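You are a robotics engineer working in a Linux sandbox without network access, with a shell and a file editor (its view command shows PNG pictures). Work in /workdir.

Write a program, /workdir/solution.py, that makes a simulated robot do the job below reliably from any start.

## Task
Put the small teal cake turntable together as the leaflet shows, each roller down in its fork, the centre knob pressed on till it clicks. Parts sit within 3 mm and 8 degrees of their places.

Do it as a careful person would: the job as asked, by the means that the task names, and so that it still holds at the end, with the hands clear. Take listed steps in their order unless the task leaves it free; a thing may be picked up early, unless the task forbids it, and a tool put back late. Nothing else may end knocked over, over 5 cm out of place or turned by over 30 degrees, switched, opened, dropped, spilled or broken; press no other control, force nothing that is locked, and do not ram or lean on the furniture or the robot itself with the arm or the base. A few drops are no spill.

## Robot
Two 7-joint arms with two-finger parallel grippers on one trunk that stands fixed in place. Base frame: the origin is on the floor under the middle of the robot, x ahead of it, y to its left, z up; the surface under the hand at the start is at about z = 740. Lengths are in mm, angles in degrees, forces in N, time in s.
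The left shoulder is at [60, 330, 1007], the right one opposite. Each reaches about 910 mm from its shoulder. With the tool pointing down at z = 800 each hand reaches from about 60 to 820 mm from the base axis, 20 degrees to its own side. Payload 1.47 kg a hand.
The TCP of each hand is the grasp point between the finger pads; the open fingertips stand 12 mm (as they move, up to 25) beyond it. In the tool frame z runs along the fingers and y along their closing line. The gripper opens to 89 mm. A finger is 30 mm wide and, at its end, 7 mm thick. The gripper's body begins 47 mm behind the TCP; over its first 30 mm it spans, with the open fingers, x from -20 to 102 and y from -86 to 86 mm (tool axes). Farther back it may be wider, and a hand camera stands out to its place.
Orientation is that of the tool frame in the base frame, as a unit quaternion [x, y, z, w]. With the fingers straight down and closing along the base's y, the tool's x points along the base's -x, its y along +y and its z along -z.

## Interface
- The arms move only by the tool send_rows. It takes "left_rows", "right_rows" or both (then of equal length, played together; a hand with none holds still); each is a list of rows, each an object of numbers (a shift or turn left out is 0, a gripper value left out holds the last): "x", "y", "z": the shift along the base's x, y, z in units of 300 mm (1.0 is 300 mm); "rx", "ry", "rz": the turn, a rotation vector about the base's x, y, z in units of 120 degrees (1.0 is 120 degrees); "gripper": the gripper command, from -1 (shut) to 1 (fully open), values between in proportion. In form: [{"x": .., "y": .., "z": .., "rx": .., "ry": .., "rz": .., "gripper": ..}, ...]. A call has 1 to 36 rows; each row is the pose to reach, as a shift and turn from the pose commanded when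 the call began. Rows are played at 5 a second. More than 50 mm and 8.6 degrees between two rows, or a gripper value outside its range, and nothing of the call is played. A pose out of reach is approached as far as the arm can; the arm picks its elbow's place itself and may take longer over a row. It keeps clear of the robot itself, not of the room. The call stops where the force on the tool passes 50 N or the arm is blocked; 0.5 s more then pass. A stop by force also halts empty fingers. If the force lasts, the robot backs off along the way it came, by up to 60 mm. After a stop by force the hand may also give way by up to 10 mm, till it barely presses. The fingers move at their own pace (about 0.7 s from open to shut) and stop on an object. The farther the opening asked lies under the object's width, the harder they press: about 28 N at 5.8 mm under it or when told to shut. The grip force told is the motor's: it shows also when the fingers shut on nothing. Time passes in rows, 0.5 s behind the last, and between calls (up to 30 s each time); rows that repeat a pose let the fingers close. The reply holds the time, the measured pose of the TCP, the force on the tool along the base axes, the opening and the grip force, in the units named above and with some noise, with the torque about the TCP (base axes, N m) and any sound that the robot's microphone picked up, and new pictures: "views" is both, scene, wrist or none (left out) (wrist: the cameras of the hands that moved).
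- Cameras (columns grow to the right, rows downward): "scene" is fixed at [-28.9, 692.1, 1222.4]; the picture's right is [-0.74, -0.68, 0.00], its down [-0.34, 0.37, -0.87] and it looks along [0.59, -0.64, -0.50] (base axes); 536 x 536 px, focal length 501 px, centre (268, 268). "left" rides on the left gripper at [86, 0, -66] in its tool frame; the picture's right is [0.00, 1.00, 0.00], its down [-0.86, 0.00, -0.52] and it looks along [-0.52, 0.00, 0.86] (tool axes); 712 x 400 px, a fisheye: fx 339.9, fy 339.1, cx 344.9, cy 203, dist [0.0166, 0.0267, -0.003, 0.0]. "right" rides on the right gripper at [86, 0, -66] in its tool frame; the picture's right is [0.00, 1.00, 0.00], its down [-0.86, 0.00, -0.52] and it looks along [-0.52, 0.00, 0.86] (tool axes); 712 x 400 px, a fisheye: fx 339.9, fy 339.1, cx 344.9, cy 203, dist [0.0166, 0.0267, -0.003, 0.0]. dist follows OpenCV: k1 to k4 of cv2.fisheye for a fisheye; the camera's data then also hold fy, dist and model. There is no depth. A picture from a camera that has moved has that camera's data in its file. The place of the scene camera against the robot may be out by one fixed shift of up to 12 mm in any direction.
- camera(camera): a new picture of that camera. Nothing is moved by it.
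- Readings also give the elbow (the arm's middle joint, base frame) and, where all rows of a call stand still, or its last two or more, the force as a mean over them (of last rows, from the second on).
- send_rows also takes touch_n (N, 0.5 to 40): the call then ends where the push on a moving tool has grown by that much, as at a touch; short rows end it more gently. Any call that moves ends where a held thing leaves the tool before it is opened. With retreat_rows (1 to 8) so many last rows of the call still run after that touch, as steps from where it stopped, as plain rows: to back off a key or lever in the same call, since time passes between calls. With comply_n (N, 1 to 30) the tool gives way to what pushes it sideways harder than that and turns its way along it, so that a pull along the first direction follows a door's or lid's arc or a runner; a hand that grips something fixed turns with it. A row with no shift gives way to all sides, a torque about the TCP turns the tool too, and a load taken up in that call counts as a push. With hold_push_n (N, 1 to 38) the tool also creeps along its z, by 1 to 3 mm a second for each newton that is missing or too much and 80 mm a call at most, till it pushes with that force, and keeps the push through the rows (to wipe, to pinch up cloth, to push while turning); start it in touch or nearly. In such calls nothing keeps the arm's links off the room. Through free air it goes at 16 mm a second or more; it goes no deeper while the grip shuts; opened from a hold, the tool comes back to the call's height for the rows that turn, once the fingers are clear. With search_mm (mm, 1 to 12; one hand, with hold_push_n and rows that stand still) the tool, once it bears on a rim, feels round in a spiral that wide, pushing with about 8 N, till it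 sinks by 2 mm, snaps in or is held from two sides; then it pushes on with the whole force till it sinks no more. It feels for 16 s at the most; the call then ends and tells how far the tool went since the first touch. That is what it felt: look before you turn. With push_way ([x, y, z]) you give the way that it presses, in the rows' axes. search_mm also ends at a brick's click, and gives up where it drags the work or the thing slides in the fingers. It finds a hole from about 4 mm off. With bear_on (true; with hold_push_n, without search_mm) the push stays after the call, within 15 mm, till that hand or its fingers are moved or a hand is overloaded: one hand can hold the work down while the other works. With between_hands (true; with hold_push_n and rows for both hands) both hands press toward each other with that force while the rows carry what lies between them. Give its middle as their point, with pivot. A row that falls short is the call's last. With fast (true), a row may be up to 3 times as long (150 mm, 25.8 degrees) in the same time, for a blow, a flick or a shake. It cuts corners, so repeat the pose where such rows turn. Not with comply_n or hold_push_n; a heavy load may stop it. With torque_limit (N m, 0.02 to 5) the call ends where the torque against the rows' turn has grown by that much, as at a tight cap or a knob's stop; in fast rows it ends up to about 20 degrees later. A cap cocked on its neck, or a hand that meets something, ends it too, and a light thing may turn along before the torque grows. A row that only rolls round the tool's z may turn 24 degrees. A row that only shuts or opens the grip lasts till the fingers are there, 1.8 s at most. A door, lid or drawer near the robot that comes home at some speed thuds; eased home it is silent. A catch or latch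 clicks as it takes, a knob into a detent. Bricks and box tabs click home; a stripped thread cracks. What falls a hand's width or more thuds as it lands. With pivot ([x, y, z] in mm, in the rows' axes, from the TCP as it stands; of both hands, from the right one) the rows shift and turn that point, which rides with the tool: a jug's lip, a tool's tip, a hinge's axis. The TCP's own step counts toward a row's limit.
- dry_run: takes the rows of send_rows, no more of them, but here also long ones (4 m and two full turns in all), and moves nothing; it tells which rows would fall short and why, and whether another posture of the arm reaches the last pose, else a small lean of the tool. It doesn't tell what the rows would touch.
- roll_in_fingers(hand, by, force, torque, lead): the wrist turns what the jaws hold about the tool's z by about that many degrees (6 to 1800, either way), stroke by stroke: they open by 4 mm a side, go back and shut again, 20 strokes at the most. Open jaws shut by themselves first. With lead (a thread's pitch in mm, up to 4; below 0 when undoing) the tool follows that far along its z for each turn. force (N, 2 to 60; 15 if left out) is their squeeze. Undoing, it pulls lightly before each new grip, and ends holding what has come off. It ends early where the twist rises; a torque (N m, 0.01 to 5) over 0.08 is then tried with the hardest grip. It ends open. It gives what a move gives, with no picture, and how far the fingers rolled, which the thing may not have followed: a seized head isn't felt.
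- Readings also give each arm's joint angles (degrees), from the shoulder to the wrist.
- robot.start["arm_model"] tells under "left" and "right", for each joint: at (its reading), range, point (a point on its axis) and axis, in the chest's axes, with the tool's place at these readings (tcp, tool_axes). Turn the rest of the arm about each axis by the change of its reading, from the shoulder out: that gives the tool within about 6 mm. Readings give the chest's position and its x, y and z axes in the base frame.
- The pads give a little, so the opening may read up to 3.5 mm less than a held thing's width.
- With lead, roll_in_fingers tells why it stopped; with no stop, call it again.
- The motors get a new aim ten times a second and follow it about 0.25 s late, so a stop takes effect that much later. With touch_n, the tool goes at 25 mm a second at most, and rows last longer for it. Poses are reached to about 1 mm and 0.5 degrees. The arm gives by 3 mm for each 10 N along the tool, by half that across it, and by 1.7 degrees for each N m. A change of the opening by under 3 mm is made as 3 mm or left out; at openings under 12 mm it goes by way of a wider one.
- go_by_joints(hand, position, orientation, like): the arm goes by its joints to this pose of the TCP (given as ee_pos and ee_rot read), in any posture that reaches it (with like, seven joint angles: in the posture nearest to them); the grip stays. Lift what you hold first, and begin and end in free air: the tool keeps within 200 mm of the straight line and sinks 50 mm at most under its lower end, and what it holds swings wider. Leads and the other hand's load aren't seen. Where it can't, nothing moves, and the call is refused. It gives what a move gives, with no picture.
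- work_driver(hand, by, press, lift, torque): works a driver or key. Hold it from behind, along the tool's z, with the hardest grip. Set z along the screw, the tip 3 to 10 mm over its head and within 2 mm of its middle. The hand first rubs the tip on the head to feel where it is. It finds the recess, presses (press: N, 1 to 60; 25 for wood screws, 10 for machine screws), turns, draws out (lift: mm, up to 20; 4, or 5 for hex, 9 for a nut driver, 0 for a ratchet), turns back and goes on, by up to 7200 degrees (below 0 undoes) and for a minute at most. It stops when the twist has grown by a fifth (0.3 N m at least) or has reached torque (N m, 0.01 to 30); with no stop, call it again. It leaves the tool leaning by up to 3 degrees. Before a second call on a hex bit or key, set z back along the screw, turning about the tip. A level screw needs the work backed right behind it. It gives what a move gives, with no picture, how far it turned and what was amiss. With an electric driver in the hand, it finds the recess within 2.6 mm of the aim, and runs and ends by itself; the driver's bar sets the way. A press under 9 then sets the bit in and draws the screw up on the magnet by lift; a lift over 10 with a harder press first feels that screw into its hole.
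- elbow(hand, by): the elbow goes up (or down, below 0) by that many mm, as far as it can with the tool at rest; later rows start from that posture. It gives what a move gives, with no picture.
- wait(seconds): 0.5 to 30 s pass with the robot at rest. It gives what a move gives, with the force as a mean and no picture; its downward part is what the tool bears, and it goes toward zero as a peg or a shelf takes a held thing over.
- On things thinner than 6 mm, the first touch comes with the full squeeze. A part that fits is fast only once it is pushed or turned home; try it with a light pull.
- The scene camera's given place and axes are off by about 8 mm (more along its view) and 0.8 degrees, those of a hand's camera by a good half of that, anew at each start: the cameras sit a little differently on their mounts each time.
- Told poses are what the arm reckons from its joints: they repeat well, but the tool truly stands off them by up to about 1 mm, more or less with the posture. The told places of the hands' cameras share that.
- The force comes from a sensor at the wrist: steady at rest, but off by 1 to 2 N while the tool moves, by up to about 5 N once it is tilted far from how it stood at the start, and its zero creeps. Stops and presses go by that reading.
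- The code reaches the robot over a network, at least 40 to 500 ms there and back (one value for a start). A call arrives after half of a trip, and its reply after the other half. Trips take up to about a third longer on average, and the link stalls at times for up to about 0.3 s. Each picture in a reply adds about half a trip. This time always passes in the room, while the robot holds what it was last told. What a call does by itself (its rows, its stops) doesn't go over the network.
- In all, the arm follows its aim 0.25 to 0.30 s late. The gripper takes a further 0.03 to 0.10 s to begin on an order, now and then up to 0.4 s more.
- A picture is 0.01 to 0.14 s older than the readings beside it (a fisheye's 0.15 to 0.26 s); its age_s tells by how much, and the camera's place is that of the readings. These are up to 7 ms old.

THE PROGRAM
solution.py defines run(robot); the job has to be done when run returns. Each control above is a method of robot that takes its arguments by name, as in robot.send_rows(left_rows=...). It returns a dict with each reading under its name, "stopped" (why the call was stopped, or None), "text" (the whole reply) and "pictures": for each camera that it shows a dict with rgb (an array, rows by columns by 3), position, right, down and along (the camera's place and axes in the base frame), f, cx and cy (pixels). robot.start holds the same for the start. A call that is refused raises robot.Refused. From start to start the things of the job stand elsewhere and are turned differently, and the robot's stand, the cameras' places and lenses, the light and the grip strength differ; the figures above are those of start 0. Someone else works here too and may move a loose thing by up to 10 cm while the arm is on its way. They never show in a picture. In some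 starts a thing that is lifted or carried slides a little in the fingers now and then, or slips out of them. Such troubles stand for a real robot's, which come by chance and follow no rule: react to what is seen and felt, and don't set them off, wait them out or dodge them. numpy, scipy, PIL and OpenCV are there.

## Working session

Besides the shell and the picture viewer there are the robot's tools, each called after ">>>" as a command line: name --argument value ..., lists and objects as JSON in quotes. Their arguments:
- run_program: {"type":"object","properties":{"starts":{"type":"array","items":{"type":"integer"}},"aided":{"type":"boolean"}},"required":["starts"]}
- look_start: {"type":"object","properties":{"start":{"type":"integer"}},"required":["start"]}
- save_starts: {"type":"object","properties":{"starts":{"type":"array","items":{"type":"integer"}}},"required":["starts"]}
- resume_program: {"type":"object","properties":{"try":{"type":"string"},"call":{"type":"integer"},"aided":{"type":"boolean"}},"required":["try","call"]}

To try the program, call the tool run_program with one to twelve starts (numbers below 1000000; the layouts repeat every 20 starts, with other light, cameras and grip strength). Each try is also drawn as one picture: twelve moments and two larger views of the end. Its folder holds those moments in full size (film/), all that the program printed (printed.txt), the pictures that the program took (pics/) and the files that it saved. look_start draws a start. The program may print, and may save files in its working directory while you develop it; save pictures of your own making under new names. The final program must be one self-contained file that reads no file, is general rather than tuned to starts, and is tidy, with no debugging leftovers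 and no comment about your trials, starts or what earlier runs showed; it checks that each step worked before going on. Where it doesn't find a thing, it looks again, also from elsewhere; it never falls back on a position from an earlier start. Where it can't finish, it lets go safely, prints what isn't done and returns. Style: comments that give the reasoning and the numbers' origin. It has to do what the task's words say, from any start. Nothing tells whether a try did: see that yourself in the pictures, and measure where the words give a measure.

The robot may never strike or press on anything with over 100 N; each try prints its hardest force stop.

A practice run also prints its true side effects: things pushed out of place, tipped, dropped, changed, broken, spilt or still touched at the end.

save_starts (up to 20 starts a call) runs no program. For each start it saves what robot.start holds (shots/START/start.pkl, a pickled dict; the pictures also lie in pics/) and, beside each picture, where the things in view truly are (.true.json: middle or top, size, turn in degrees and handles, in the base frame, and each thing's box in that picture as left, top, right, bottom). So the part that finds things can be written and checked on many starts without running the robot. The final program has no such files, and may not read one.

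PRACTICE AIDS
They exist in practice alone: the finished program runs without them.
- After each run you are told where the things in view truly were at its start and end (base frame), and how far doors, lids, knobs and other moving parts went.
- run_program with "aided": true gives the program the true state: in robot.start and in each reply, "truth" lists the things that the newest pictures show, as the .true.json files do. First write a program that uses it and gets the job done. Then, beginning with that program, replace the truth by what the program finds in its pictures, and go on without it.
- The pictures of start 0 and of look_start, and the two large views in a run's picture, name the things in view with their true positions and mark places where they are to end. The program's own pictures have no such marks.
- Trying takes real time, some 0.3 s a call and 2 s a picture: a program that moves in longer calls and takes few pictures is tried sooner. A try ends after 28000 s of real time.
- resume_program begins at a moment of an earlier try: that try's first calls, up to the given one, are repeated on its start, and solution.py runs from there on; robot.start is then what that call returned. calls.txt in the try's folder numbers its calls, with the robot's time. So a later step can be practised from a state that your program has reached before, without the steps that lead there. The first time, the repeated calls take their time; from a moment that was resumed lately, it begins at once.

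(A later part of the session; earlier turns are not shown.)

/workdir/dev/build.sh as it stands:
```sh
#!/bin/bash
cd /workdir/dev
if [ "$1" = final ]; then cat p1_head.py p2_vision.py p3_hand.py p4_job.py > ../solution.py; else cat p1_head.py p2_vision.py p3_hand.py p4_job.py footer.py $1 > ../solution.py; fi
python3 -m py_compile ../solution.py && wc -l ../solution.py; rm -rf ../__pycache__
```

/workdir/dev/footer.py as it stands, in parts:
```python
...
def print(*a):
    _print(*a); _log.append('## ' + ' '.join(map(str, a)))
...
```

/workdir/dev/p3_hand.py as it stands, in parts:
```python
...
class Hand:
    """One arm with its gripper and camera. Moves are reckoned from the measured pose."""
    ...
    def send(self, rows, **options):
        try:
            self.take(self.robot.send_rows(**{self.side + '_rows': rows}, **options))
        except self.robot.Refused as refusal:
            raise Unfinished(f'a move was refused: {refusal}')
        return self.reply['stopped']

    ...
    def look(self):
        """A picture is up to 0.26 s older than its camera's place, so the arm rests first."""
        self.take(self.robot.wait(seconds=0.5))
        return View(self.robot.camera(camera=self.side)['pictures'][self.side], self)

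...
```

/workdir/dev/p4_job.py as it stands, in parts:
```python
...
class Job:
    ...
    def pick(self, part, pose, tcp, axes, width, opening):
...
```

>>> run_program --starts '[0,2,3]'

```text
start 0: the program crashed; ended at 289 s after 237 calls; force stops 0; side effects: none; picture: runs/013_start0/film.png
truly, at the start (base frame, mm): turntable foot middle [503.0, 128.0, 771.0], turned -84.0 degrees; bronze bush middle [404.0, 7.0, 749.0], turned -75.0 degrees; roller cage middle [487.0, -100.0, 749.0], turned -1.0 degrees; turntable roller middle [623.0, 407.0, 759.0], turned -90.0 degrees; turntable roller middle [623.0, 353.0, 759.0], turned -90.0 degrees; turntable roller middle [622.0, 299.0, 759.0], turned -90.0 degrees; turntable roller middle [681.0, 379.0, 759.0], turned -90.0 degrees; turntable roller middle [680.0, 325.0, 759.0], turned -90.0 degrees; small platter middle [457.0, 342.0, 749.0], turned 100.0 degrees; centre knob middle [485.0, 5.0, 747.0], turned 159.0 degrees; turntable leaflet middle [719.0, 25.0, 883.0], turned -90.0 degrees; cocoa tin middle [382.0, 580.0, 804.0], turned -90.0 degrees; silicone seal middle [545.0, -329.0, 784.0], turned -90.0 degrees; roller holder middle [652.0, 353.0, 746.0], turned -90.0 degrees; nozzle holder middle [545.0, -365.0, 762.0], turned -90.0 degrees; star nozzle middle [545.0, -399.0, 774.0], turned -90.0 degrees
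truly, at the end (base frame, mm): turntable foot middle [503.0, 128.0, 771.0], turned -84.0 degrees; bronze bush middle [504.0, 128.0, 769.0], turned -74.0 degrees; roller cage middle [506.0, 128.0, 769.0], turned -8.0 degrees; turntable roller middle [527.0, 176.0, 771.0], turned -26.0 degrees; turntable roller middle [459.0, 104.0, 771.0], turned -63.0 degrees; turntable roller middle [556.0, 121.0, 771.0], turned -98.0 degrees; turntable roller middle [467.0, 164.0, 771.0], turned 46.0 degrees; turntable roller middle [514.0, 77.0, 771.0], turned 9.0 degrees; small platter middle [457.0, 342.0, 749.0], turned 100.0 degrees; centre knob middle [485.0, 5.0, 747.0], turned 159.0 degrees; roller holder middle [651.0, 353.0, 746.0], turned -90.0 degrees; cocoa tin middle [382.0, 580.0, 804.0], turned -90.0 degrees; nozzle ring middle [435.0, -410.0, 751.0], turned -90.0 degrees; choc spread jar middle [622.0, 630.0, 796.0], turned -90.0 degrees; finger grip middle [415.0, -530.0, 753.0], turned -90.0 degrees; star nozzle middle [545.0, -399.0, 774.0], turned -90.0 degrees
 roller [621.26 299.11 760.72   0.36   0.     0.  ] 1.0
  gripped 22.0 [-0.46  0.19 -0.28] [-0.2 -0.3  0.3]
  held [0.09 0.22 0.29 0.   0.85 0.  ] 1.0
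  foot [503.47 128.4  760.23] 0.55
  cage [503.72 128.39 760.22  -7.57   0.     0.  ] 0.78
  lowered [ 0.53 -0.13  3.4 ] [-1.  -0.4  1.3] False
  roller [-0.04  0.36  2.38 -1.05 -0.28  0.  ] 0.56
  inspect roller [621.67 352.88 760.54  -0.47   0.     0.  ] 0.9
  gripped 21.6 [ 0.73 -0.08  0.42] [-0.1 -0.3  0.3]
  held [0.12 0.03 1.2  0.   0.67 0.01] 0.95
  foot [503.46 128.4  760.34] 0.49
  cage [504.7  128.48 760.22  -7.72   0.     0.  ] 0.79
  lowered [-0.73  0.22 13.7 ] [-2.1 -1.2 -0.9] True
  roller [-0.1   0.05  1.55  0.07 -0.67  0.  ] 0.45
  inspect roller [622.75 406.83 759.74   0.02   0.     0.  ] 0.94
  gripped 21.6 [-1.15  0.17  0.22] [-0.2 -0.4  0.1]
  held [ 0.27 -0.09  0.29  0.    0.7   0.01] 0.9
  foot [503.43 128.24 760.32] 0.59
  cage [504.53 128.52 760.22  -7.25   0.     0.  ] 0.74
  lowered [0.53 0.34 3.01] [-0.1 -0.1  0.2] False
  roller [-0.17  0.09  2.   -1.5  -0.53  0.  ] 0.76
  inspect roller [680.77 325.51 759.33   0.44   0.     0.  ] 0.94
  gripped 22.0 [ 0.22 -0.    0.52] [ 0.6 -0.6  0.3]
  held [ 0.   -0.01 -0.35  0.    0.42 -0.  ] 0.65
  foot [503.41 128.43 760.23] 0.38
  cage [504.23 128.82 760.22  -7.84   0.     0.  ] 0.6
  lowered [-0.47  0.13  3.51] [0.4 0.2 0. ] False
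  roller [ 0.23 -0.05  0.67 -1.95  0.47  0.  ] 0.67
  inspect roller [680.96 379.57 759.09   1.01   0.     0.  ] 0.97
  gripped 21.6 [-0.47  0.15 -0.48] [-0.3 -0.1 -0.3]
  held [ 0.33  0.33 -0.25  0.    0.46 -0.  ] 0.5
  foot [503.46 128.16 760.22] 0.54
  cage [504.46 128.34 760.22  -7.8    0.     0.  ] 0.67
  lowered [-0.16  0.29  3.2 ] [0.  0.2 0.4] True
  roller [ 0.11 -0.06  0.44 -0.85  0.02  0.  ] 0.65
fit_platter
Traceback (most recent call last):
  File "solution.py", line 772, in run
    try: _run(robot)
         ~~~~^^^^^^^
  File "solution.py", line 745, in run
    step()
    ~~~~^^
  File "solution.py", line 711, in fit_platter
    hand.move(pose[:3] + offset + (0, 0, 60), axes)
    ~~~~~~~~~^^^^^^^^^^^^^^^^^^^^^^^^^^^^^^^^^^^^^^
  File "solution.py", line 459, in move
    raise Mishap(f'the hand does not reach {np.round(tcp)}')
<run_path>.Mishap: the hand does not reach [457. 342. 842.]

start 2: the program crashed; ended at 324 s after 252 calls; force stops 0; side effects: none; picture: runs/013_start2/film.png
truly, at the start (base frame, mm): turntable foot middle [521.0, 56.0, 771.0], turned -92.0 degrees; bronze bush middle [584.0, 182.0, 749.0], turned 178.0 degrees; roller cage middle [514.0, -189.0, 749.0], turned 21.0 degrees; turntable roller middle [656.0, 403.0, 759.0], turned -90.0 degrees; turntable roller middle [656.0, 349.0, 759.0], turned -90.0 degrees; turntable roller middle [656.0, 295.0, 759.0], turned -90.0 degrees; turntable roller middle [714.0, 376.0, 759.0], turned -90.0 degrees; turntable roller middle [714.0, 322.0, 759.0], turned -90.0 degrees; small platter middle [498.0, 362.0, 749.0], turned -162.0 degrees; centre knob middle [405.0, 64.0, 747.0], turned -53.0 degrees; turntable leaflet middle [699.0, -23.0, 883.0], turned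 -90.0 degrees; cocoa tin middle [382.0, 580.0, 804.0], turned -90.0 degrees; silicone seal middle [545.0, -329.0, 784.0], turned -90.0 degrees; choc spread jar middle [622.0, 630.0, 796.0], turned -90.0 degrees; roller holder middle [685.0, 350.0, 746.0], turned -90.0 degrees; birthday candle middle [446.0, 728.0, 788.0], turned -90.0 degrees
truly, at the end (base frame, mm): turntable foot middle [521.0, 56.0, 771.0], turned -92.0 degrees; roller cage middle [522.0, 57.0, 779.0], turned 79.0 degrees; turntable roller middle [714.0, 321.0, 759.0], turned -90.0 degrees; small platter middle [522.0, 55.0, 792.0], turned -180.0 degrees; centre knob middle [525.0, 54.0, 809.0], turned -52.0 degrees; turntable leaflet middle [699.0, -23.0, 883.0], turned -90.0 degrees; nozzle ring middle [435.0, -410.0, 751.0], turned -90.0 degrees; finger grip middle [415.0, -530.0, 753.0], turned -90.0 degrees; roller holder middle [685.0, 348.0, 746.0], turned -90.0 degrees; star nozzle middle [545.0, -399.0, 774.0], turned -90.0 degrees; silicone seal middle [545.0, -329.0, 784.0], turned -90.0 degrees; nozzle holder middle [545.0, -365.0, 762.0], turned -90.0 degrees; syringe stand middle [540.0, -530.0, 772.0], turned -90.0 degrees
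[-0.01 -0.5  -0.3 ] [-0.2 -0.3 -0.2]
  held [-0.76 -0.25  0.37  0.    0.27  0.01] 0.45
  foot [521.6   56.47 761.43] 0.48
  cage [522.25  56.49 761.43   5.18   0.     0.  ] 0.19
  lowered [0.16 0.03 9.4 ] [-0.4 -0.5 -0.3] True
  roller [0.03 0.14 8.04 0.62 0.13 0.  ] 0.65
fit_platter
  platter [497.24 361.97 741.21 198.37   0.     0.  ] 1.0
  gripped 34.0 [0.19 0.72 0.88] [1.2 2.  3. ]
  held [ 0.05 -0.31  0.4   0.39 -0.12  0.11] 0.96
  lowered [-0.98 -0.01 10.8 ] [ 0.7  0.9 -1.8] True
  platter (array([520.86,  55.98, 784.39, 180.26,  -0.27,  -0.05]), np.float64(0.977859778597786)) [521.6   56.47 773.43 180.     0.     0.  ]
fit_knob
  inspect knob [405.97  64.58 740.06   0.     0.     0.  ] 1.0
  gripped 21.6 [0.53 0.12 0.21] [ 0.1 -0.2 -0.3]
  held [ 0.26 -0.19 -0.05  0.    1.56  0.04] 0.84
  lowered [-0.07 -0.15 11.9 ] [-0.1 -0.4 -0.2] True
rn about the tool's z of: [60.0, -330.0]
chest position: [0.0, 0.1, 1006.9]
chest axes: [[1.0, 0.0, 0.0], [0.0, 1.0, 0.0], [0.0, 0.0, 1.0]]
stopped in row 5 (left hand): the force on the tool changed by as much as was asked; the commanded pose now lies on the row's line, as far along as the tool got
  pressed [ 2.66 -1.26  7.4  -0.11  0.23  0.23] [-8.1  7.2 35.5]  [329.1, -430.0, 1060.4]
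right_ee_rot: [0.258, 0.966, 0.002, 0.0]
right_contact_force: [0.1, 0.2, -0.3]
right_mean force: [0.12, 0.3, -0.22]
right_torque: [-0.03, 0.04, 0.0]
right_grip_width: 88.8
right_grip_force: 0.0
right_joint angles: [6.3, -40.3, -18.6, 134.1, -11.7, 84.9, -157.1]
right_elbow: [-88.9, -363.0, 1263.1]
left joints allow a turn about the tool's z of: [60.0, -360.0]
chest position: [-0.8, 0.2, 1007.0]
chest axes: [[1.0, 0.0, 0.0008], [0.0, 1.0, -0.0001], [-0.0008, 0.0001, 1.0]]
Traceback (most recent call last):
  File "solution.py", line 772, in run
    try: _run(robot)
         ~~~~^^^^^^^
  File "solution.py", line 745, in run
    step()
    ~~~~^^
  File "solution.py", line 736, in fit_knob
    self.release(32)
    ~~~~~~~~~~~~^^^^
  File "solution.py", line 645, in release
    hand.move(hand.tcp + (0, 0, 60), step=20)
    ~~~~~~~~~^^^^^^^^^^^^^^^^^^^^^^^^^^^^^^^^
  File "solution.py", line 459, in move
    raise Mishap(f'the hand does not reach {np.round(tcp)}')
<run_path>.Mishap: the hand does not reach [525.  55. 888.]

start 3: the program crashed; ended at 344 s after 278 calls; force stops 0; side effects: none; picture: runs/013_start3/film.png
truly, at the start (base frame, mm): turntable foot middle [470.0, 165.0, 771.0], turned -86.0 degrees; bronze bush middle [338.0, 193.0, 749.0], turned 83.0 degrees; roller cage middle [445.0, -39.0, 749.0], turned 164.0 degrees; turntable roller middle [603.0, 469.0, 759.0], turned -87.0 degrees; turntable roller middle [606.0, 415.0, 759.0], turned -87.0 degrees; turntable roller middle [610.0, 361.0, 759.0], turned -87.0 degrees; turntable roller middle [663.0, 445.0, 759.0], turned -87.0 degrees; turntable roller middle [666.0, 391.0, 759.0], turned -87.0 degrees; small platter middle [465.0, 468.0, 749.0], turned -86.0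 degrees; centre knob middle [362.0, 337.0, 747.0], turned -147.0 degrees; turntable leaflet middle [668.0, 112.0, 883.0], turned -90.0 degrees; cocoa tin middle [332.0, 680.0, 804.0], turned -90.0 degrees; silicone seal middle [495.0, -229.0, 784.0], turned -90.0 degrees; nozzle holder middle [495.0, -265.0, 762.0], turned -90.0 degrees; choc spread jar middle [572.0, 730.0, 796.0], turned -90.0 degrees; star nozzle middle [495.0, -299.0, 774.0], turned -90.0 degrees
truly, at the end (base frame, mm): turntable foot middle [470.0, 165.0, 771.0], turned -86.0 degrees; roller cage middle [469.0, 165.0, 770.0], turned -140.0 degrees; turntable roller middle [521.0, 169.0, 771.0], turned -86.0 degrees; small platter middle [470.0, 165.0, 782.0], turned -1.0 degrees; centre knob middle [470.0, 165.0, 800.0], turned -150.0 degrees; turntable leaflet middle [671.0, 111.0, 883.0], turned -91.0 degrees; finger grip middle [365.0, -430.0, 753.0], turned -90.0 degrees; roller holder middle [635.0, 416.0, 746.0], turned -87.0 degrees; nozzle ring middle [385.0, -310.0, 751.0], turned -90.0 degrees; syringe stand middle [490.0, -430.0, 772.0], turned -90.0 degrees; star nozzle middle [495.0, -299.0, 774.0], turned -90.0 degrees; silicone seal middle [495.0, -229.0, 784.0], turned -90.0 degrees; nozzle holder middle [495.0, -265.0, 762.0], turned -90.0 degrees; syringe leaflet middle [669.0, -430.0, 883.0], turned -90.0 degrees
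0.1  0.2 -0.1]
  held [-0.16 -0.15  0.62  0.    0.31  0.  ] 0.65
  foot [470.42 164.14 760.99] 0.62
  cage [469.13 164.36 760.69   5.86   0.     0.  ] 0.12
  lowered [ 0.3   0.51 14.3 ] [ 0.3 -0.4  0. ] True
  roller [ 0.14  0.55  4.3  -2.44  1.07  0.  ] 0.2
fit_platter
  platter [465.79 467.02 740.21  93.8    0.     0.  ] 1.0
  gripped 34.1 [-0.09  0.37  0.01] [-0.3  0.   0.7]
  held [-0.25 -1.54 -0.12  0.07 -0.18  0.3 ] 0.96
  lowered [-0.67  0.37 10.7 ] [ 0.2  0.  -1.8] True
  platter (array([469.82, 162.86, 783.13, 179.61,  -0.15,   0.28]), np.float64(0.9962121212121212)) [470.42 164.14 772.69 180.     0.     0.  ]
fit_knob
  inspect knob [362.1  335.93 740.18   0.     0.     0.  ] 0.97
  gripped 21.6 [ 0.3  -0.73  0.55] [ 0.   0.  -0.2]
  held [ 0.37 -0.36 -0.13  0.    1.14  0.09] 0.86
  lowered [ 0.06 -0.63 11.  ] [-0.1  0.1  0.5] True
n about the tool's z of: [80.0, -310.0]
chest position: [-0.0, 0.2, 1006.9]
chest axes: [[1.0, 0.0, 0.0], [0.0, 1.0, 0.0], [0.0, 0.0, 1.0]]
stopped in row 5 (left hand): the force on the tool changed by as much as was asked; the commanded pose now lies on the row's line, as far along as the tool got
  pressed [ 1.    0.59 -3.4   0.   -0.02  0.11] [-10.4  11.   34.8] 9, 1060.2]
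right_ee_rot: [0.259, 0.966, -0.001, 0.002]
right_contact_force: [0.0, 0.0, -0.3]
right_mean force: [-0.01, 0.07, -0.17]
right_torque: [0.0, 0.0, 0.0]
right_grip_width: 88.8
right_grip_force: 0.0
right_joint angles: [5.7, -40.4, -18.1, 134.4, -11.7, 84.6, -157.2]
right_elbow: [-90.0, -361.1, 1262.2]
left joints allow a turn about the tool's z of: [80.0, -310.0]
chest position: [-0.7, 0.0, 1006.8]
chest axes: [[1.0, 0.0, 0.0008], [0.0, 1.0, -0.0001], [-0.0008, 0.0001, 1.0]]
heard: snap
Traceback (most recent call last):
  File "solution.py", line 772, in run
    try: _run(robot)
         ~~~~^^^^^^^
  File "solution.py", line 745, in run
    step()
    ~~~~^^
  File "solution.py", line 736, in fit_knob
    self.release(32)
    ~~~~~~~~~~~~^^^^
  File "solution.py", line 645, in release
    hand.move(hand.tcp + (0, 0, 60), step=20)
    ~~~~~~~~~^^^^^^^^^^^^^^^^^^^^^^^^^^^^^^^^
  File "solution.py", line 459, in move
    raise Mishap(f'the hand does not reach {np.round(tcp)}')
<run_path>.Mishap: the hand does not reach [471. 165. 877.]
```

```bash
cd /workdir && for r in 013_start0 013_start2 013_start3; do echo == $r; grep -n "fit_bush" -A62 runs/$r/log.txt | cut -c1-230 | sed 's/the force on the tool changed.*/TOUCH/' | grep -v "view" | grep -E "##|touch|heard|stop"; done
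```

```text
== 013_start0
28:## fit_bush
34-##   inspect bush [404.46   7.56 740.41   0.     0.     0.  ] 0.96
37-50.8 l n6 {'touch_n': 6} at [404.7   8.  768.3] yaw -0 err [ 0.24  0.44 -0.58] f [-0.3  0.   0.3] w 34.0 j [56, 20, -12, 128, 7, 32, -142] 
39-##   gripped 21.2 [-0.36  0.24 -0.88] [0.1 0.  0. ]
46-##   held [ 0.59 -0.28 -2.01  0.   10.75  0.06] 0.64
47-##   foot [503.64 128.62 760.29] 0.9
52-68.7 l n24 {'touch_n': 6} at [503.8 128.6 788. ] yaw -0 err [ 0.52 -0.02  1.2 ] f [-0.4 -0.1  2.8] w 21.2 j [44, 20, -20, 124, 11, 36, -164] 
53-##   lowered [ 0.58 -0.07 -0.3 ] [-0.4 -0.1  2.8] False
57-##   bush (array([503.75, 128.91, 761.82,   0.  ,   0.  ,   0.  ]), np.float64(0.7391304347826086))
58-## fit_cage
64-##   inspect cage [486.38 -99.49 740.    -1.26   0.     0.  ] 0.88
68-84.1 l n6 {'touch_n': 6} at [486.6 -99.4 771.1] yaw -0 err [ 0.22  0.09 -0.06] f [ 0.2 -0.2  0.1] w 45.5 j [54, 41, -11, 93, 10, 48, -141] 
70-##   gripped 36.0 [ 0.42 -0.01  0.24] [0.1 0.1 0.5]
76-##   held [-0.4  -0.01  0.46 -3.56 -0.63  0.73] 0.22
77-##   foot [503.71 128.48 760.19] 0.64
82-98.8 l n13 {'touch_n': 6} at [504.4 128.1 791.9] yaw 1 err [ 0.27 -0.39  1.7 ] f [-0.1  0.6  1.9] w 35.6 j [42, 20, -18, 124, 10, 38, -162] 
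83-##   lowered [ 0.34 -0.45  0.2 ] [-0.1  0.6  1.9] False
87-##   cage [503.73 128.42 760.2   -7.56   0.     0.  ] 0.8687214611872146
88-## fit_rollers
== 013_start2
28:## fit_bush
32-##   moved [574.76 183.17 742.7    0.     0.     0.  ]
37-##   inspect bush [584.05 182.22 742.05   0.     0.     0.  ] 0.95
40-60.4 l n6 {'touch_n': 6} at [584.1 182.4 770.2] yaw 0 err [0.05 0.18 0.11] f [ 0.   0.1 -0.2] w 34.0 j [27, 31, -12, 110, 9, 40, -170] 
42-##   gripped 22.1 [-0.05  0.08 -0.09] [ 0.1 -0.1  0. ]
49-##   held [ 0.62 -0.39  0.09  0.    2.08  0.09] 1.0
50-##   foot [521.35  56.39 761.52] 0.89
55-77.9 l n23 {'touch_n': 6} at [521.8  56.6 789.9] yaw 0 err [0.5  0.21 1.1 ] f [-0.3  0.4  1.5] w 22.1 j [37, 27, -7, 112, 4, 41, -152] 
56-##   lowered [ 0.5   0.21 -0.4 ] [-0.3  0.4  1.5] False
60-##   bush (array([521.43,  56.3 , 762.91,   0.  ,   0.  ,   0.  ]), np.float64(0.7538461538461538))
61-## fit_cage
67-##   inspect cage [ 513.1  -189.71  741.87   21.49    0.      0.  ] 0.88
73-98.0 l n6 {'touch_n': 6} at [ 512.  -188.9  772.2] yaw -29 err [-0.17  0.29 -0.78] f [-0.1 -0.2 -0.2] w 46.0 j [49, 55, 1, 66, -2, 56, -158] 
75-##   gripped 35.2 [-0.27  0.19 -0.98] [0.1 0.2 0. ]
81-##   held [-0.53 -0.57  0.88 -0.06 -0.05  0.02] 0.9
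82-##   foot [521.15  56.25 761.52] 0.65
86-111.3 l n13 {'touch_n': 6} at [519.9  55.5 804.8] yaw 22 err [ 0.05 -0.24 14.  ] f [-0.3  0.3  0. ] w 35.2 j [43, 25, -12, 113, 4, 41, -130] stopped in row 8 (left hand): TOUCH
87-##   lowered [-0.04 -0.08 12.5 ] [-0.3  0.3  0. ] True
== 013_start3
28:## fit_bush
35-##   inspect bush [338.89 192.25 740.33   0.     0.     0.  ] 0.9
38-57.4 l n6 {'touch_n': 6} at [338.8 192.6 768.9] yaw -0 err [-0.09  0.35 -0.45] f [0.1 0.  0.1] w 33.5 j [56, -5, -32, 162, -6, 22, -150] 
40-##   gripped 21.6 [ 0.41 -0.05 -0.15] [-0.1  0.   0.1]
46-##   held [ 0.09 -0.44 -0.53  0.   -0.25  0.12] 1.0
47-##   foot [470.31 163.58 760.69] 0.9
51-73.1 l n24 {'touch_n': 6} at [471.6 163.8 789.2] yaw -0 err [0.87 0.22 1.2 ] f [0.9 0.6 0.6] w 21.6 j [55, 15, -32, 134, 14, 34, -169] stopped in row 24 (left hand): TOUCH
52-##   lowered [ 0.82  0.34 -0.3 ] [0.9 0.6 0.6] True
56-##   bush (array([470.39, 163.57, 761.26,   0.  ,   0.  ,   0.  ]), np.float64(0.78125))
57-## fit_cage
63-##   inspect cage [446.11 -40.33 741.09  20.23   0.     0.  ] 0.82
66-87.7 l n6 {'touch_n': 6} at [446.2 -40.8 771.9] yaw -0 err [ 0.09 -0.47  0.26] f [0.1 0.  0.2] w 46.0 j [63, 30, -20, 113, 15, 40, -147] 
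68-##   gripped 34.8 [-0.01 -0.27 -0.04] [0.  0.2 0. ]
74-##   held [-0.14 -0.49  0.98  0.02  0.19  0.19] 0.91
75-##   foot [470.32 163.88 760.83] 0.72
80-101.9 l n12 {'touch_n': 6} at [470.4 164.2 806.4] yaw 51 err [ 0.09  0.33 16.  ] f [ 0.   0.  -0.8] w 34.8 j [59, 13, -36, 134, 13, 36, -116] stopped in row 6 (left hand): TOUCH
81-##   lowered [ 0.18  0.32 14.5 ] [ 0.   0.  -0.8] True
85-##   cage [470.68 163.68 774.19  -0.03   0.     0.  ] 0.5163316582914573
86-## fit_rollers
```

View /workdir/runs/013_start3/film.png

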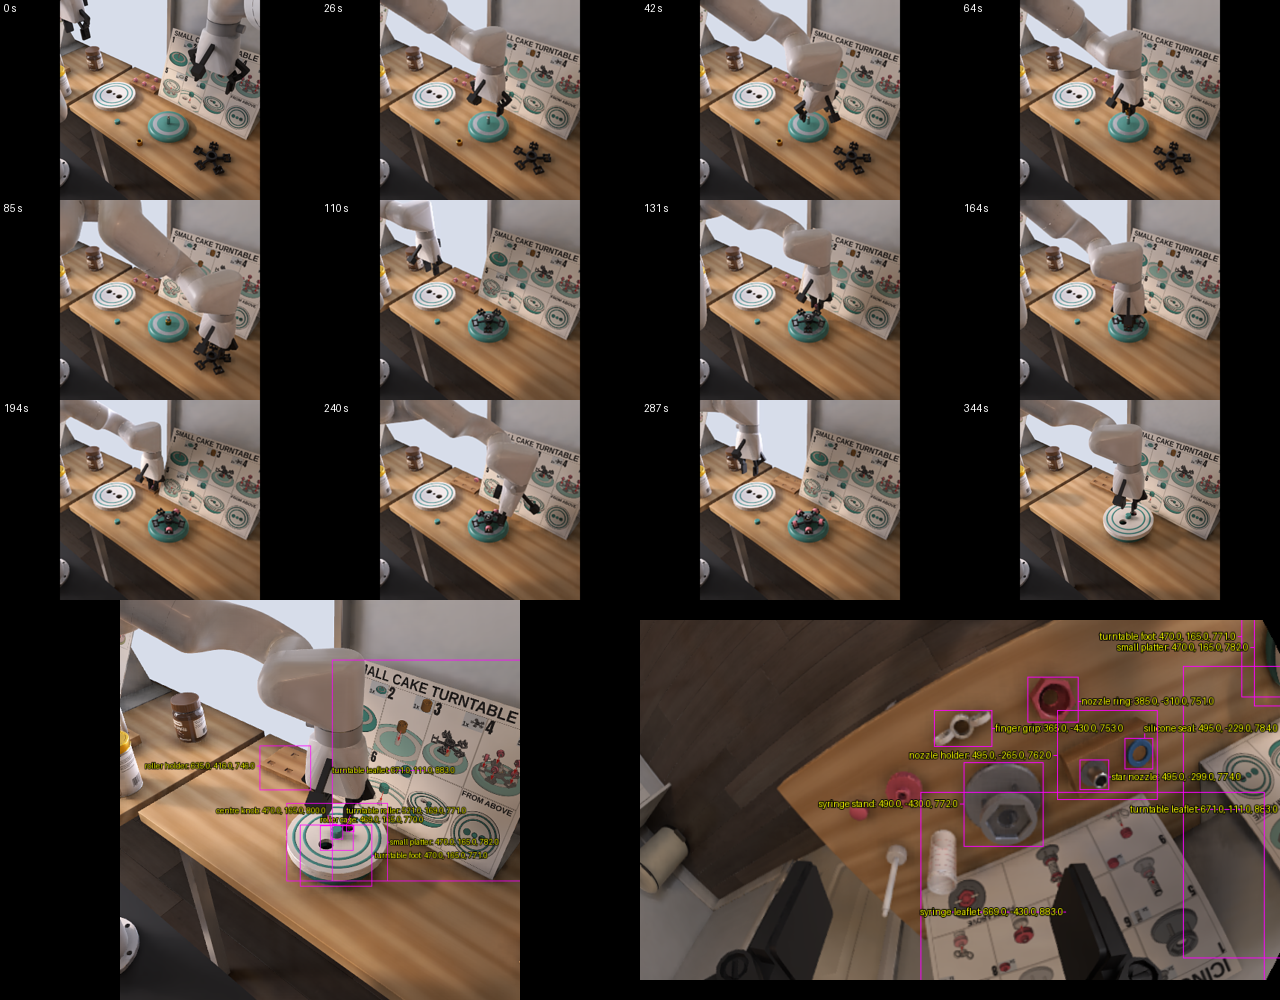

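```bash
cd /workdir && r=013_start3; sed -n '86,400p' runs/$r/log.txt | sed 's/the force on the tool changed.*/TOUCH/' | cut -c1-200 | grep -v "    view" | grep -E "##|touch|heard|stop|hold|reach" | grep -v "^right\|^chest" ; echo; r=013_start2; sed -n '86,400p' runs/$r/log.txt | sed 's/the force on the tool changed.*/TOUCH/' | cut -c1-260 | grep -E "heard|stop|hold|reach|inspect|moved"; echo;  r=013_start0; tail -5 runs/$r/log.txt; grep -n "n12\|n13" runs/013_start3/log.txt | head -3; grep -n " 101.9 s" -B3 runs/013_start3/calls.txt
```

```text
## fit_rollers
##   inspect roller [603.31 467.8  760.06   3.9    0.     0.  ] 0.91
123.2 l n6 {'touch_n': 6} at [603.  468.1 778.5] yaw 4 err [-0.31  0.3   0.15] f [ 0.1 -0.1  0.1] w 32.4 j [-62, 50, 57, 103, -50, 57, -160] 
##   gripped 22.0 [-0.41  0.1   0.45] [0.2 0.1 0. ]
##   held [ 0.02 -0.08  0.03  0.    0.62 -0.  ] 0.9
##   foot [470.33 163.77 760.6 ] 0.75
##   cage [472.12 164.35 760.69   0.03   0.     0.  ] 0.17
138.3 l n9 {'touch_n': 3} at [523.6 164.  801.2] yaw 0 err [-0.12 -0.38  7.1 ] f [-0.1  0.1  0.1] w 22.0 j [-40, 38, 64, 120, -46, 51, -129] stopped in row 8 (left hand): TOUCH
##   lowered [-0.12 -0.38 10.1 ] [-0.1  0.1  0.1] True
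##   roller [ 0.06 -0.02  3.44  0.17  0.29  0.  ] 0.55
##   inspect roller [606.45 413.32 759.77   4.52   0.     0.  ] 0.96
155.4 l n6 {'touch_n': 6} at [606.6 413.2 777.4] yaw 4 err [ 0.15 -0.12 -0.95] f [0.  0.3 0.1] w 32.0 j [-57, 49, 57, 105, -50, 55, -153] 
##   gripped 22.0 [ 0.25  0.18 -0.65] [0.  0.2 0. ]
##   held [ 0.1  -0.03  0.6   0.    0.44 -0.01] 0.9
##   foot [470.32 163.92 760.68] 0.65
##   cage [471.23 163.43 760.69   3.38   0.     0.  ] 0.16
170.5 l n9 {'touch_n': 3} at [430.9 130.8 803.5] yaw 40 err [-0.34  0.2  10.5 ] f [-0.1  0.4  0.3] w 22.0 j [-35, 17, 63, 138, -25, 37, -94] stopped in row 5 (left hand): TOUCH
##   lowered [-0.35  0.23 13.5 ] [-0.1  0.4  0.3] True
##   roller [ 0.21  0.08  8.21 -0.94  0.34  0.  ] 0.6
##   inspect roller [609.05 359.05 759.99   4.09   0.     0.  ] 0.91
192.3 l n6 {'touch_n': 6} at [609.5 359.1 778.7] yaw 4 err [0.45 0.05 0.35] f [-0.5  0.7  0.5] w 31.6 j [134, -43, -131, 107, -42, 51, -152] 
##   gripped 22.0 [0.35 0.05 0.35] [0.  0.1 0. ]
##   held [ 0.2  -0.07 -0.24  0.    0.6  -0.  ] 0.9
##   foot [469.99 163.77 760.61] 0.74
##   cage [469.82 165.96 760.69   2.62   0.     0.  ] 0.21
208.2 l n9 {'touch_n': 3} at [483.9 216.8 806.5] yaw 75 err [ 0.19  0.37 12.5 ] f [-0.4 -1.   0.1] w 22.0 j [137, -18, -123, 134, -24, 38, -73] stopped in row 5 (left hand): TOUCH
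##   lowered [ 0.17  0.28 15.5 ] [-0.4 -1.   0.1] True
##   roller [0.42 0.22 8.01 1.72 1.03 0.  ] 0.46
##   inspect roller [663.   443.18 759.15   4.83   0.     0.  ] 0.89
225.0 l n6 {'touch_n': 6} at [661.4 443.2 781. ] yaw 5 err [-0.42  0.12  0.34] f [0.1 0.  0.1] w 32.0 j [127, -48, -131, 103, -53, 40, -154] 
##   gripped 22.0 [-0.12 -0.28  0.34] [-0.1  0.6  0.4]
##   held [-0.11  0.05  1.13  0.    0.23 -0.01] 0.5
##   foot [470.21 164.13 760.7 ] 0.55
##   cage [470.53 164.09 760.69   4.86   0.     0.  ] 0.17
242.2 l n9 {'touch_n': 3} at [490.9 114.6 800.6] yaw 113 err [-0.35 -0.35  4.3 ] f [-0.4  0.5  0.2] w 22.0 j [160, -36, -125, 113, -41, 63, -10] stopped in row 9 (left hand): TOUCH
##   lowered [-0.33 -0.36  7.3 ] [-0.4  0.5  0.2] True
##   roller [ 0.03  0.14  7.92 -2.03  0.38  0.  ] 0.65
##   inspect roller [665.18 389.03 760.46   3.39   0.     0.  ] 0.92
260.9 l n6 {'touch_n': 6} at [663.6 389.7 780.1] yaw 4 err [-0.4   0.74 -0.56] f [0.1 0.1 0.1] w 32.0 j [122, -59, -116, 102, -69, 51, -142] 
##   gripped 22.0 [ 0.5   0.14 -0.56] [ 0.1  0.2 -0.1]
##   held [-0.16 -0.15  0.62  0.    0.31  0.  ] 0.65
##   foot [470.42 164.14 760.99] 0.62
##   cage [469.13 164.36 760.69   5.86   0.     0.  ] 0.12
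278.4 l n9 {'touch_n': 3} at [425.  190.6 806.7] yaw 150 err [ 0.25  0.47 11.3 ] f [ 0.3 -0.4  0. ] w 22.0 j [83, 19, -62, 133, 18, 52, -22] stopped in row 6 (left hand): TOUCH
##   lowered [ 0.3   0.51 14.3 ] [ 0.3 -0.4  0. ] True
##   roller [ 0.14  0.55  4.3  -2.44  1.07  0.  ] 0.2
## fit_platter
##   platter [465.79 467.02 740.21  93.8    0.     0.  ] 1.0
295.2 l n6 {'touch_n': 6} at [466.1 467.8 782. ] yaw 4 err [ 0.21  0.77 -0.49] f [-0.5 -0.2  0.4] w 43.9 j [114, -65, -110, 97, -52, 102, -156] 
##   gripped 34.1 [-0.09  0.37  0.01] [-0.3  0.   0.7]
##   held [-0.25 -1.54 -0.12  0.07 -0.18  0.3 ] 0.96
307.6 l n13 {'touch_n': 8} at [469.8 164.5 825.5] yaw 90 err [-0.62  0.32 12.2 ] f [ 0.2  0.  -1.8] w 34.1 j [108, -47, -102, 140, -23, 30, -68] stopped in row 9 (left hand): TOUCH
##   lowered [-0.67  0.37 10.7 ] [ 0.2  0.  -1.8] True
##   platter (array([469.82, 162.86, 783.13, 179.61,  -0.15,   0.28]), np.float64(0.9962121212121212)) [470.42 164.14 772.69 180.     0.     0.  ]
## fit_knob
##   inspect knob [362.1  335.93 740.18   0.     0.     0.  ] 0.97
323.5 l n6 {'touch_n': 6} at [363.  336.  769.7] yaw 16 err [0.9  0.07 0.35] f [0.  0.  0.1] w 33.5 j [77, -51, -89, 157, -72, 55, -116] 
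##   gripped 21.6 [ 0.3  -0.73  0.55] [ 0.   0.  -0.2]
##   held [ 0.37 -0.36 -0.13  0.    1.14  0.09] 0.86
337.9 l n9 {'touch_n': 6} at [470.4 163.4 831.2] yaw 16 err [-0.1  -0.77 13.  ] f [-0.1  0.1  0.5] w 21.6 j [125, -39, -98, 130, -50, 56, -106] stopped in row 5 (left hand): TOUCH
##   lowered [ 0.06 -0.63 11.  ] [-0.1  0.1  0.5] True
## n about the tool's z of: [80.0, -310.0]
stopped in row 5 (left hand): TOUCH
340.9 l n12 {'hold_push_n': 36} at [471.5 164.7 816.8] yaw 16 err [  1.1   1.3 -14.4] f [-10.4  11.   34.8] w 21.6 j [127, -40, -101, 130, -52, 54, -105] heard: snap
##   pressed [ 1.    0.59 -3.4   0.   -0.02  0.11] [-10.4  11.   34.8] 9, 1060.2]
heard: snap

111.3 l n13 {'touch_n': 6} at [519.9  55.5 804.8] yaw 22 err [ 0.05 -0.24 14.  ] f [-0.3  0.3  0. ] w 35.2 j [43, 25, -12, 113, 4, 41, -130] stopped in row 8 (left hand): TOUCH
##   inspect roller [655.88 349.6  760.26   0.19   0.     0.  ] 0.92
144.5 l n9 {'touch_n': 3} at [575.6  56.9 800.8] yaw -1 err [-0.11  0.6   6.3 ] f [-2.6  0.1 -0.5] w 22.1 j [6, 36, 26, 100, -20, 49, -140] stopped in row 8 (left hand): TOUCH
##   inspect roller [655.24 403.4  760.81   1.47   0.     0.  ] 0.96
179.1 l n9 {'touch_n': 3} at [482.7  21.6 803.8] yaw 41 err [ 0.14 -0.44 10.2 ] f [-0.4  0.2  0. ] w 22.1 j [-5, 32, 45, 114, -31, 47, -82] stopped in row 6 (left hand): TOUCH
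##   inspect roller [655.85 295.04 760.36   1.12   0.     0.  ] 0.96
216.9 l n9 {'touch_n': 3} at [534.3 109.4 805.5] yaw 76 err [ 0.1  -0.15 11.4 ] f [-0.7 -2.9 -0.5] w 22.1 j [-8, 28, 36, 115, -23, 44, -63] stopped in row 6 (left hand): TOUCH
##   inspect roller [713.9  376.14 760.39   1.93   0.     0.  ] 0.94
253.9 l n9 {'touch_n': 3} at [543.4   7.6 802.8] yaw 113 err [0.21 0.02 6.4 ] f [-0.4 -0.5 -0.3] w 22.1 j [14, 44, 29, 85, -27, 68, -16] stopped in row 8 (left hand): TOUCH
289.5 l n13 {'touch_n': 8} at [520.8  57.4 827.2] yaw 90 err [-0.8   0.19 12.3 ] f [ 0.7  0.9 -1.8] w 34.0 j [-22, 26, 46, 125, 32, 28, -99] stopped in row 10 (left hand): TOUCH
##   inspect knob [405.97  64.58 740.06   0.     0.     0.  ] 1.0
317.9 l n9 {'touch_n': 6} at [522.   56.5 832.5] yaw -0 err [-0.13  0.03 13.9 ] f [-0.1 -0.4 -0.2] w 21.6 j [-11, 30, 46, 110, -28, 51, -130] stopped in row 5 (left hand): TOUCH
stopped in row 5 (left hand): TOUCH
321.1 l n12 {'hold_push_n': 36} at [524.9  55.1 828. ] yaw -0 err [ 2.9 -1.4 -4.5] f [-8.1  7.2 35.5] w 21.6 j [-10, 32, 45, 109, -29, 51, -130] 

## fit_platter
282.7 l n1  at [467.9 164.1 889.6] yaw 136 err [-0.3  -0.2  -0.32] f [0.4 0.6 0.5] w 30.1 j [-96, -17, 116, 119, 11, 65, -30] 
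286.4 l n15  at [457.4 341.2 890.5] yaw 20 err [ 0.38 -0.36  0.58] f [ 0.2 -0.7  0.4] w 43.9 j [-114, -8, 109, 125, 12, 68, -173] 
    view 38
289.2 l n3  at [457.3 339.3 850.8] yaw 12 err [ 0.2  -2.46  8.62] f [-0.7 -0.3  0.7] w 43.9 j [-175, -20, 171, 110, 6, 81, -175] left hand out of reach, approached as far as the arm can: row 3 (row 3: joint 1, 7 at its end (1 is at the shoulder); short by 9.0 mm and 4.0 degrees)
1:3.1 r n12  at [ 329.4 -430.5 1060.3] yaw -30 err [-0.6 -0.5  0.3] f [0.1 0.2 0.1] w 88.8 j [7, -41, -19, 134, -12, 85, -157] 
80:101.9 l n12 {'touch_n': 6} at [470.4 164.2 806.4] yaw 51 err [ 0.09  0.33 16.  ] f [ 0.   0.  -0.8] w 34.8 j [59, 13, -36, 134, 13, 36, -116] stopped in row 6 (left hand): the force on the tool changed by as much as was asked; the commanded pose now lies on the row's line, as far along as the tool got
261:301.9 l n13  at [470.5 164.6 852.8] yaw 90 err [0.08 0.42 0.  ] f [ 0.3  0.3 -2.3] w 34.1 j [104, -47, -96, 140, -22, 33, -68] 
77-77 98.2 s send_rows
78-78 99.0 s send_rows
79-79 99.9 s send_rows
80:80 101.9 s send_rows
```

```bash
cd /workdir/dev
cat > ex6.py <<'E'

def _run(robot):
    hand = Hand(robot, 'left')
    print(hand.tcp)
    for k in range(30):
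        hand.send([{'z': -1 / 300}] * 3)
        print(k, hand.tcp, hand.reply['left_mean force'] if 'left_mean force' in hand.reply else hand.force, hand.reply['left_torque'], hand.opening, hand.reply['text'].split('\n')[-1][:40])
        if hand.force[2] > 28: break
    hand.look()
E
./build.sh ex6.py
```

```text
783 ../solution.py
```

>>> resume_program --try "013_start3" --call 79

```text
start 3: the program ran to its end; ended at 140 s after 32 calls; force stops 0; side effects: tt cage is still touched; picture: runs/014_start3/film.png
truly, at the start (base frame, mm): turntable foot middle [470.0, 165.0, 771.0], turned -86.0 degrees; bronze bush middle [338.0, 193.0, 749.0], turned 83.0 degrees; roller cage middle [445.0, -39.0, 749.0], turned 164.0 degrees; turntable roller middle [603.0, 469.0, 759.0], turned -87.0 degrees; turntable roller middle [606.0, 415.0, 759.0], turned -87.0 degrees; turntable roller middle [610.0, 361.0, 759.0], turned -87.0 degrees; turntable roller middle [663.0, 445.0, 759.0], turned -87.0 degrees; turntable roller middle [666.0, 391.0, 759.0], turned -87.0 degrees; small platter middle [465.0, 468.0, 749.0], turned -86.0 degrees; centre knob middle [362.0, 337.0, 747.0], turned -147.0 degrees; turntable leaflet middle [668.0, 112.0, 883.0], turned -90.0 degrees; cocoa tin middle [332.0, 680.0, 804.0], turned -90.0 degrees; silicone seal middle [495.0, -229.0, 784.0], turned -90.0 degrees; nozzle holder middle [495.0, -265.0, 762.0], turned -90.0 degrees; choc spread jar middle [572.0, 730.0, 796.0], turned -90.0 degrees; star nozzle middle [495.0, -299.0, 774.0], turned -90.0 degrees
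truly, at the end (base frame, mm): turntable foot middle [470.0, 165.0, 771.0], turned -86.0 degrees; bronze bush middle [471.0, 164.0, 769.0], turned 81.0 degrees; roller cage middle [470.0, 163.0, 771.0], turned -144.0 degrees; turntable roller middle [603.0, 469.0, 759.0], turned -87.0 degrees; turntable roller middle [606.0, 415.0, 759.0], turned -87.0 degrees; turntable roller middle [610.0, 361.0, 759.0], turned -87.0 degrees; small platter middle [465.0, 468.0, 749.0], turned -86.0 degrees; centre knob middle [362.0, 337.0, 747.0], turned -147.0 degrees; turntable leaflet middle [668.0, 112.0, 883.0], turned -90.0 degrees; roller holder middle [635.0, 417.0, 746.0], turned -87.0 degrees; finger grip middle [365.0, -430.0, 753.0], turned -90.0 degrees; nozzle ring middle [385.0, -310.0, 751.0], turned -90.0 degrees; syringe stand middle [490.0, -430.0, 772.0], turned -90.0 degrees; star nozzle middle [495.0, -299.0, 774.0], turned -90.0 degrees; silicone seal middle [495.0, -229.0, 784.0], turned -90.0 degrees; nozzle holder middle [495.0, -265.0, 762.0], turned -90.0 degrees
.0, 0.0, 0.0], [0.0, 1.0,
7 [470.6 163.8 808. ] [-0.75, 0.54, 2.65] [0.03, 0.05, 0.0] 34.8 chest axes: [[1.0, 0.0, 0.0001], [0.0, 1
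8 [470.7 163.8 808. ] [-1.76, 0.96, 5.11] [0.05, 0.09, 0.0] 34.8 chest axes: [[1.0, 0.0, 0.0001], [0.0, 1
9 [470.7 163.8 808. ] [-2.7, 1.43, 7.54] [0.06, 0.14, 0.0] 34.8 chest axes: [[1.0, 0.0, 0.0002], [0.0, 1
10 [470.8 163.8 808. ] [-3.62, 1.85, 9.92] [0.11, 0.19, 0.0] 34.8 chest axes: [[1.0, 0.0, 0.0002], [0.0, 1
11 [470.8 163.8 807.9] [-4.62, 2.27, 12.35] [0.13, 0.24, 0.01] 34.8 chest axes: [[1.0, 0.0, 0.0003], [0.0, 1
12 [470.9 163.8 807.8] [-5.55, 2.67, 14.72] [0.15, 0.28, 0.0] 34.8 chest axes: [[1.0, 0.0, 0.0004], [0.0, 1
13 [471.1 163.9 804.5] [-3.26, 1.84, 9.12] [0.04, 0.11, 0.0] 34.8 chest axes: [[1.0, 0.0, 0.0002], [0.0, 1
14 [471.2 163.9 804.5] [-3.71, 1.99, 9.7] [0.06, 0.13, 0.0] 34.8 chest axes: [[1.0, 0.0, 0.0002], [0.0, 1
15 [471.1 163.8 803.7] [-4.03, 1.74, 10.89] [0.05, 0.14, 0.0] 34.8 chest axes: [[1.0, 0.0, 0.0003], [0.0, 1
16 [471.1 163.8 803.7] [-4.75, 1.59, 13.49] [0.04, 0.16, 0.0] 34.8 chest axes: [[1.0, 0.0, 0.0003], [0.0, 1
17 [471.1 163.8 803.4] [-5.72, 2.03, 15.76] [0.05, 0.19, 0.0] 34.8 chest axes: [[1.0, 0.0, 0.0004], [0.0, 1
18 [471.1 163.8 802.6] [-6.04, 1.97, 16.13] [0.05, 0.17, 0.0] 34.8 chest axes: [[1.0, 0.0, 0.0004], [0.0, 1
19 [471.2 163.8 802.5] [-5.83, 2.01, 15.97] [0.05, 0.18, 0.0] 34.8 chest axes: [[1.0, 0.0, 0.0004], [0.0, 1
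20 [471.2 163.9 801.2] [-5.84, 2.04, 16.39] [0.04, 0.17, 0.0] 34.8 chest axes: [[1.0, 0.0, 0.0004], [0.0, 1
21 [471.4 164.  800.6] [-5.92, 2.18, 16.9] [0.03, 0.2, 0.0] 34.8 chest axes: [[1.0, 0.0, 0.0004], [0.0, 1
22 [471.4 163.9 798.9] [-5.35, 2.36, 16.67] [0.02, 0.17, 0.0] 34.8 chest axes: [[1.0, 0.0, 0.0004], [0.0, 1
23 [471.1 164.  798. ] [-4.54, 2.93, 16.63] [0.06, 0.13, -0.01] 34.8 chest axes: [[1.0, 0.0, 0.0004], [0.0, 1
24 [471.4 163.9 797. ] [-5.5, 2.12, 16.51] [0.02, 0.13, 0.0] 34.8 chest axes: [[1.0, 0.0, 0.0004], [0.0, 1
25 [471.2 163.9 796. ] [-4.49, 3.01, 16.64] [0.05, 0.14, 0.0] 34.8 chest axes: [[1.0, 0.0, 0.0004], [0.0, 1
26 [471.4 164.1 795. ] [-5.67, 2.0, 16.39] [0.04, 0.14, -0.01] 34.8 chest axes: [[1.0, 0.0, 0.0004], [0.0, 1
27 [471.1 163.9 794.7] [-4.76, 2.97, 16.64] [0.07, 0.15, 0.0] 34.8 chest axes: [[1.0, 0.0, 0.0004], [0.0, 1
28 [471.3 163.8 793.1] [-5.34, 2.61, 16.81] [0.07, 0.16, 0.0] 34.8 chest axes: [[1.0, 0.0, 0.0004], [0.0, 1
29 [471.2 163.9 792.4] [-4.99, 2.75, 16.82] [0.09, 0.15, 0.0] 34.8 chest axes: [[1.0, 0.0, 0.0004], [0.0, 1
```

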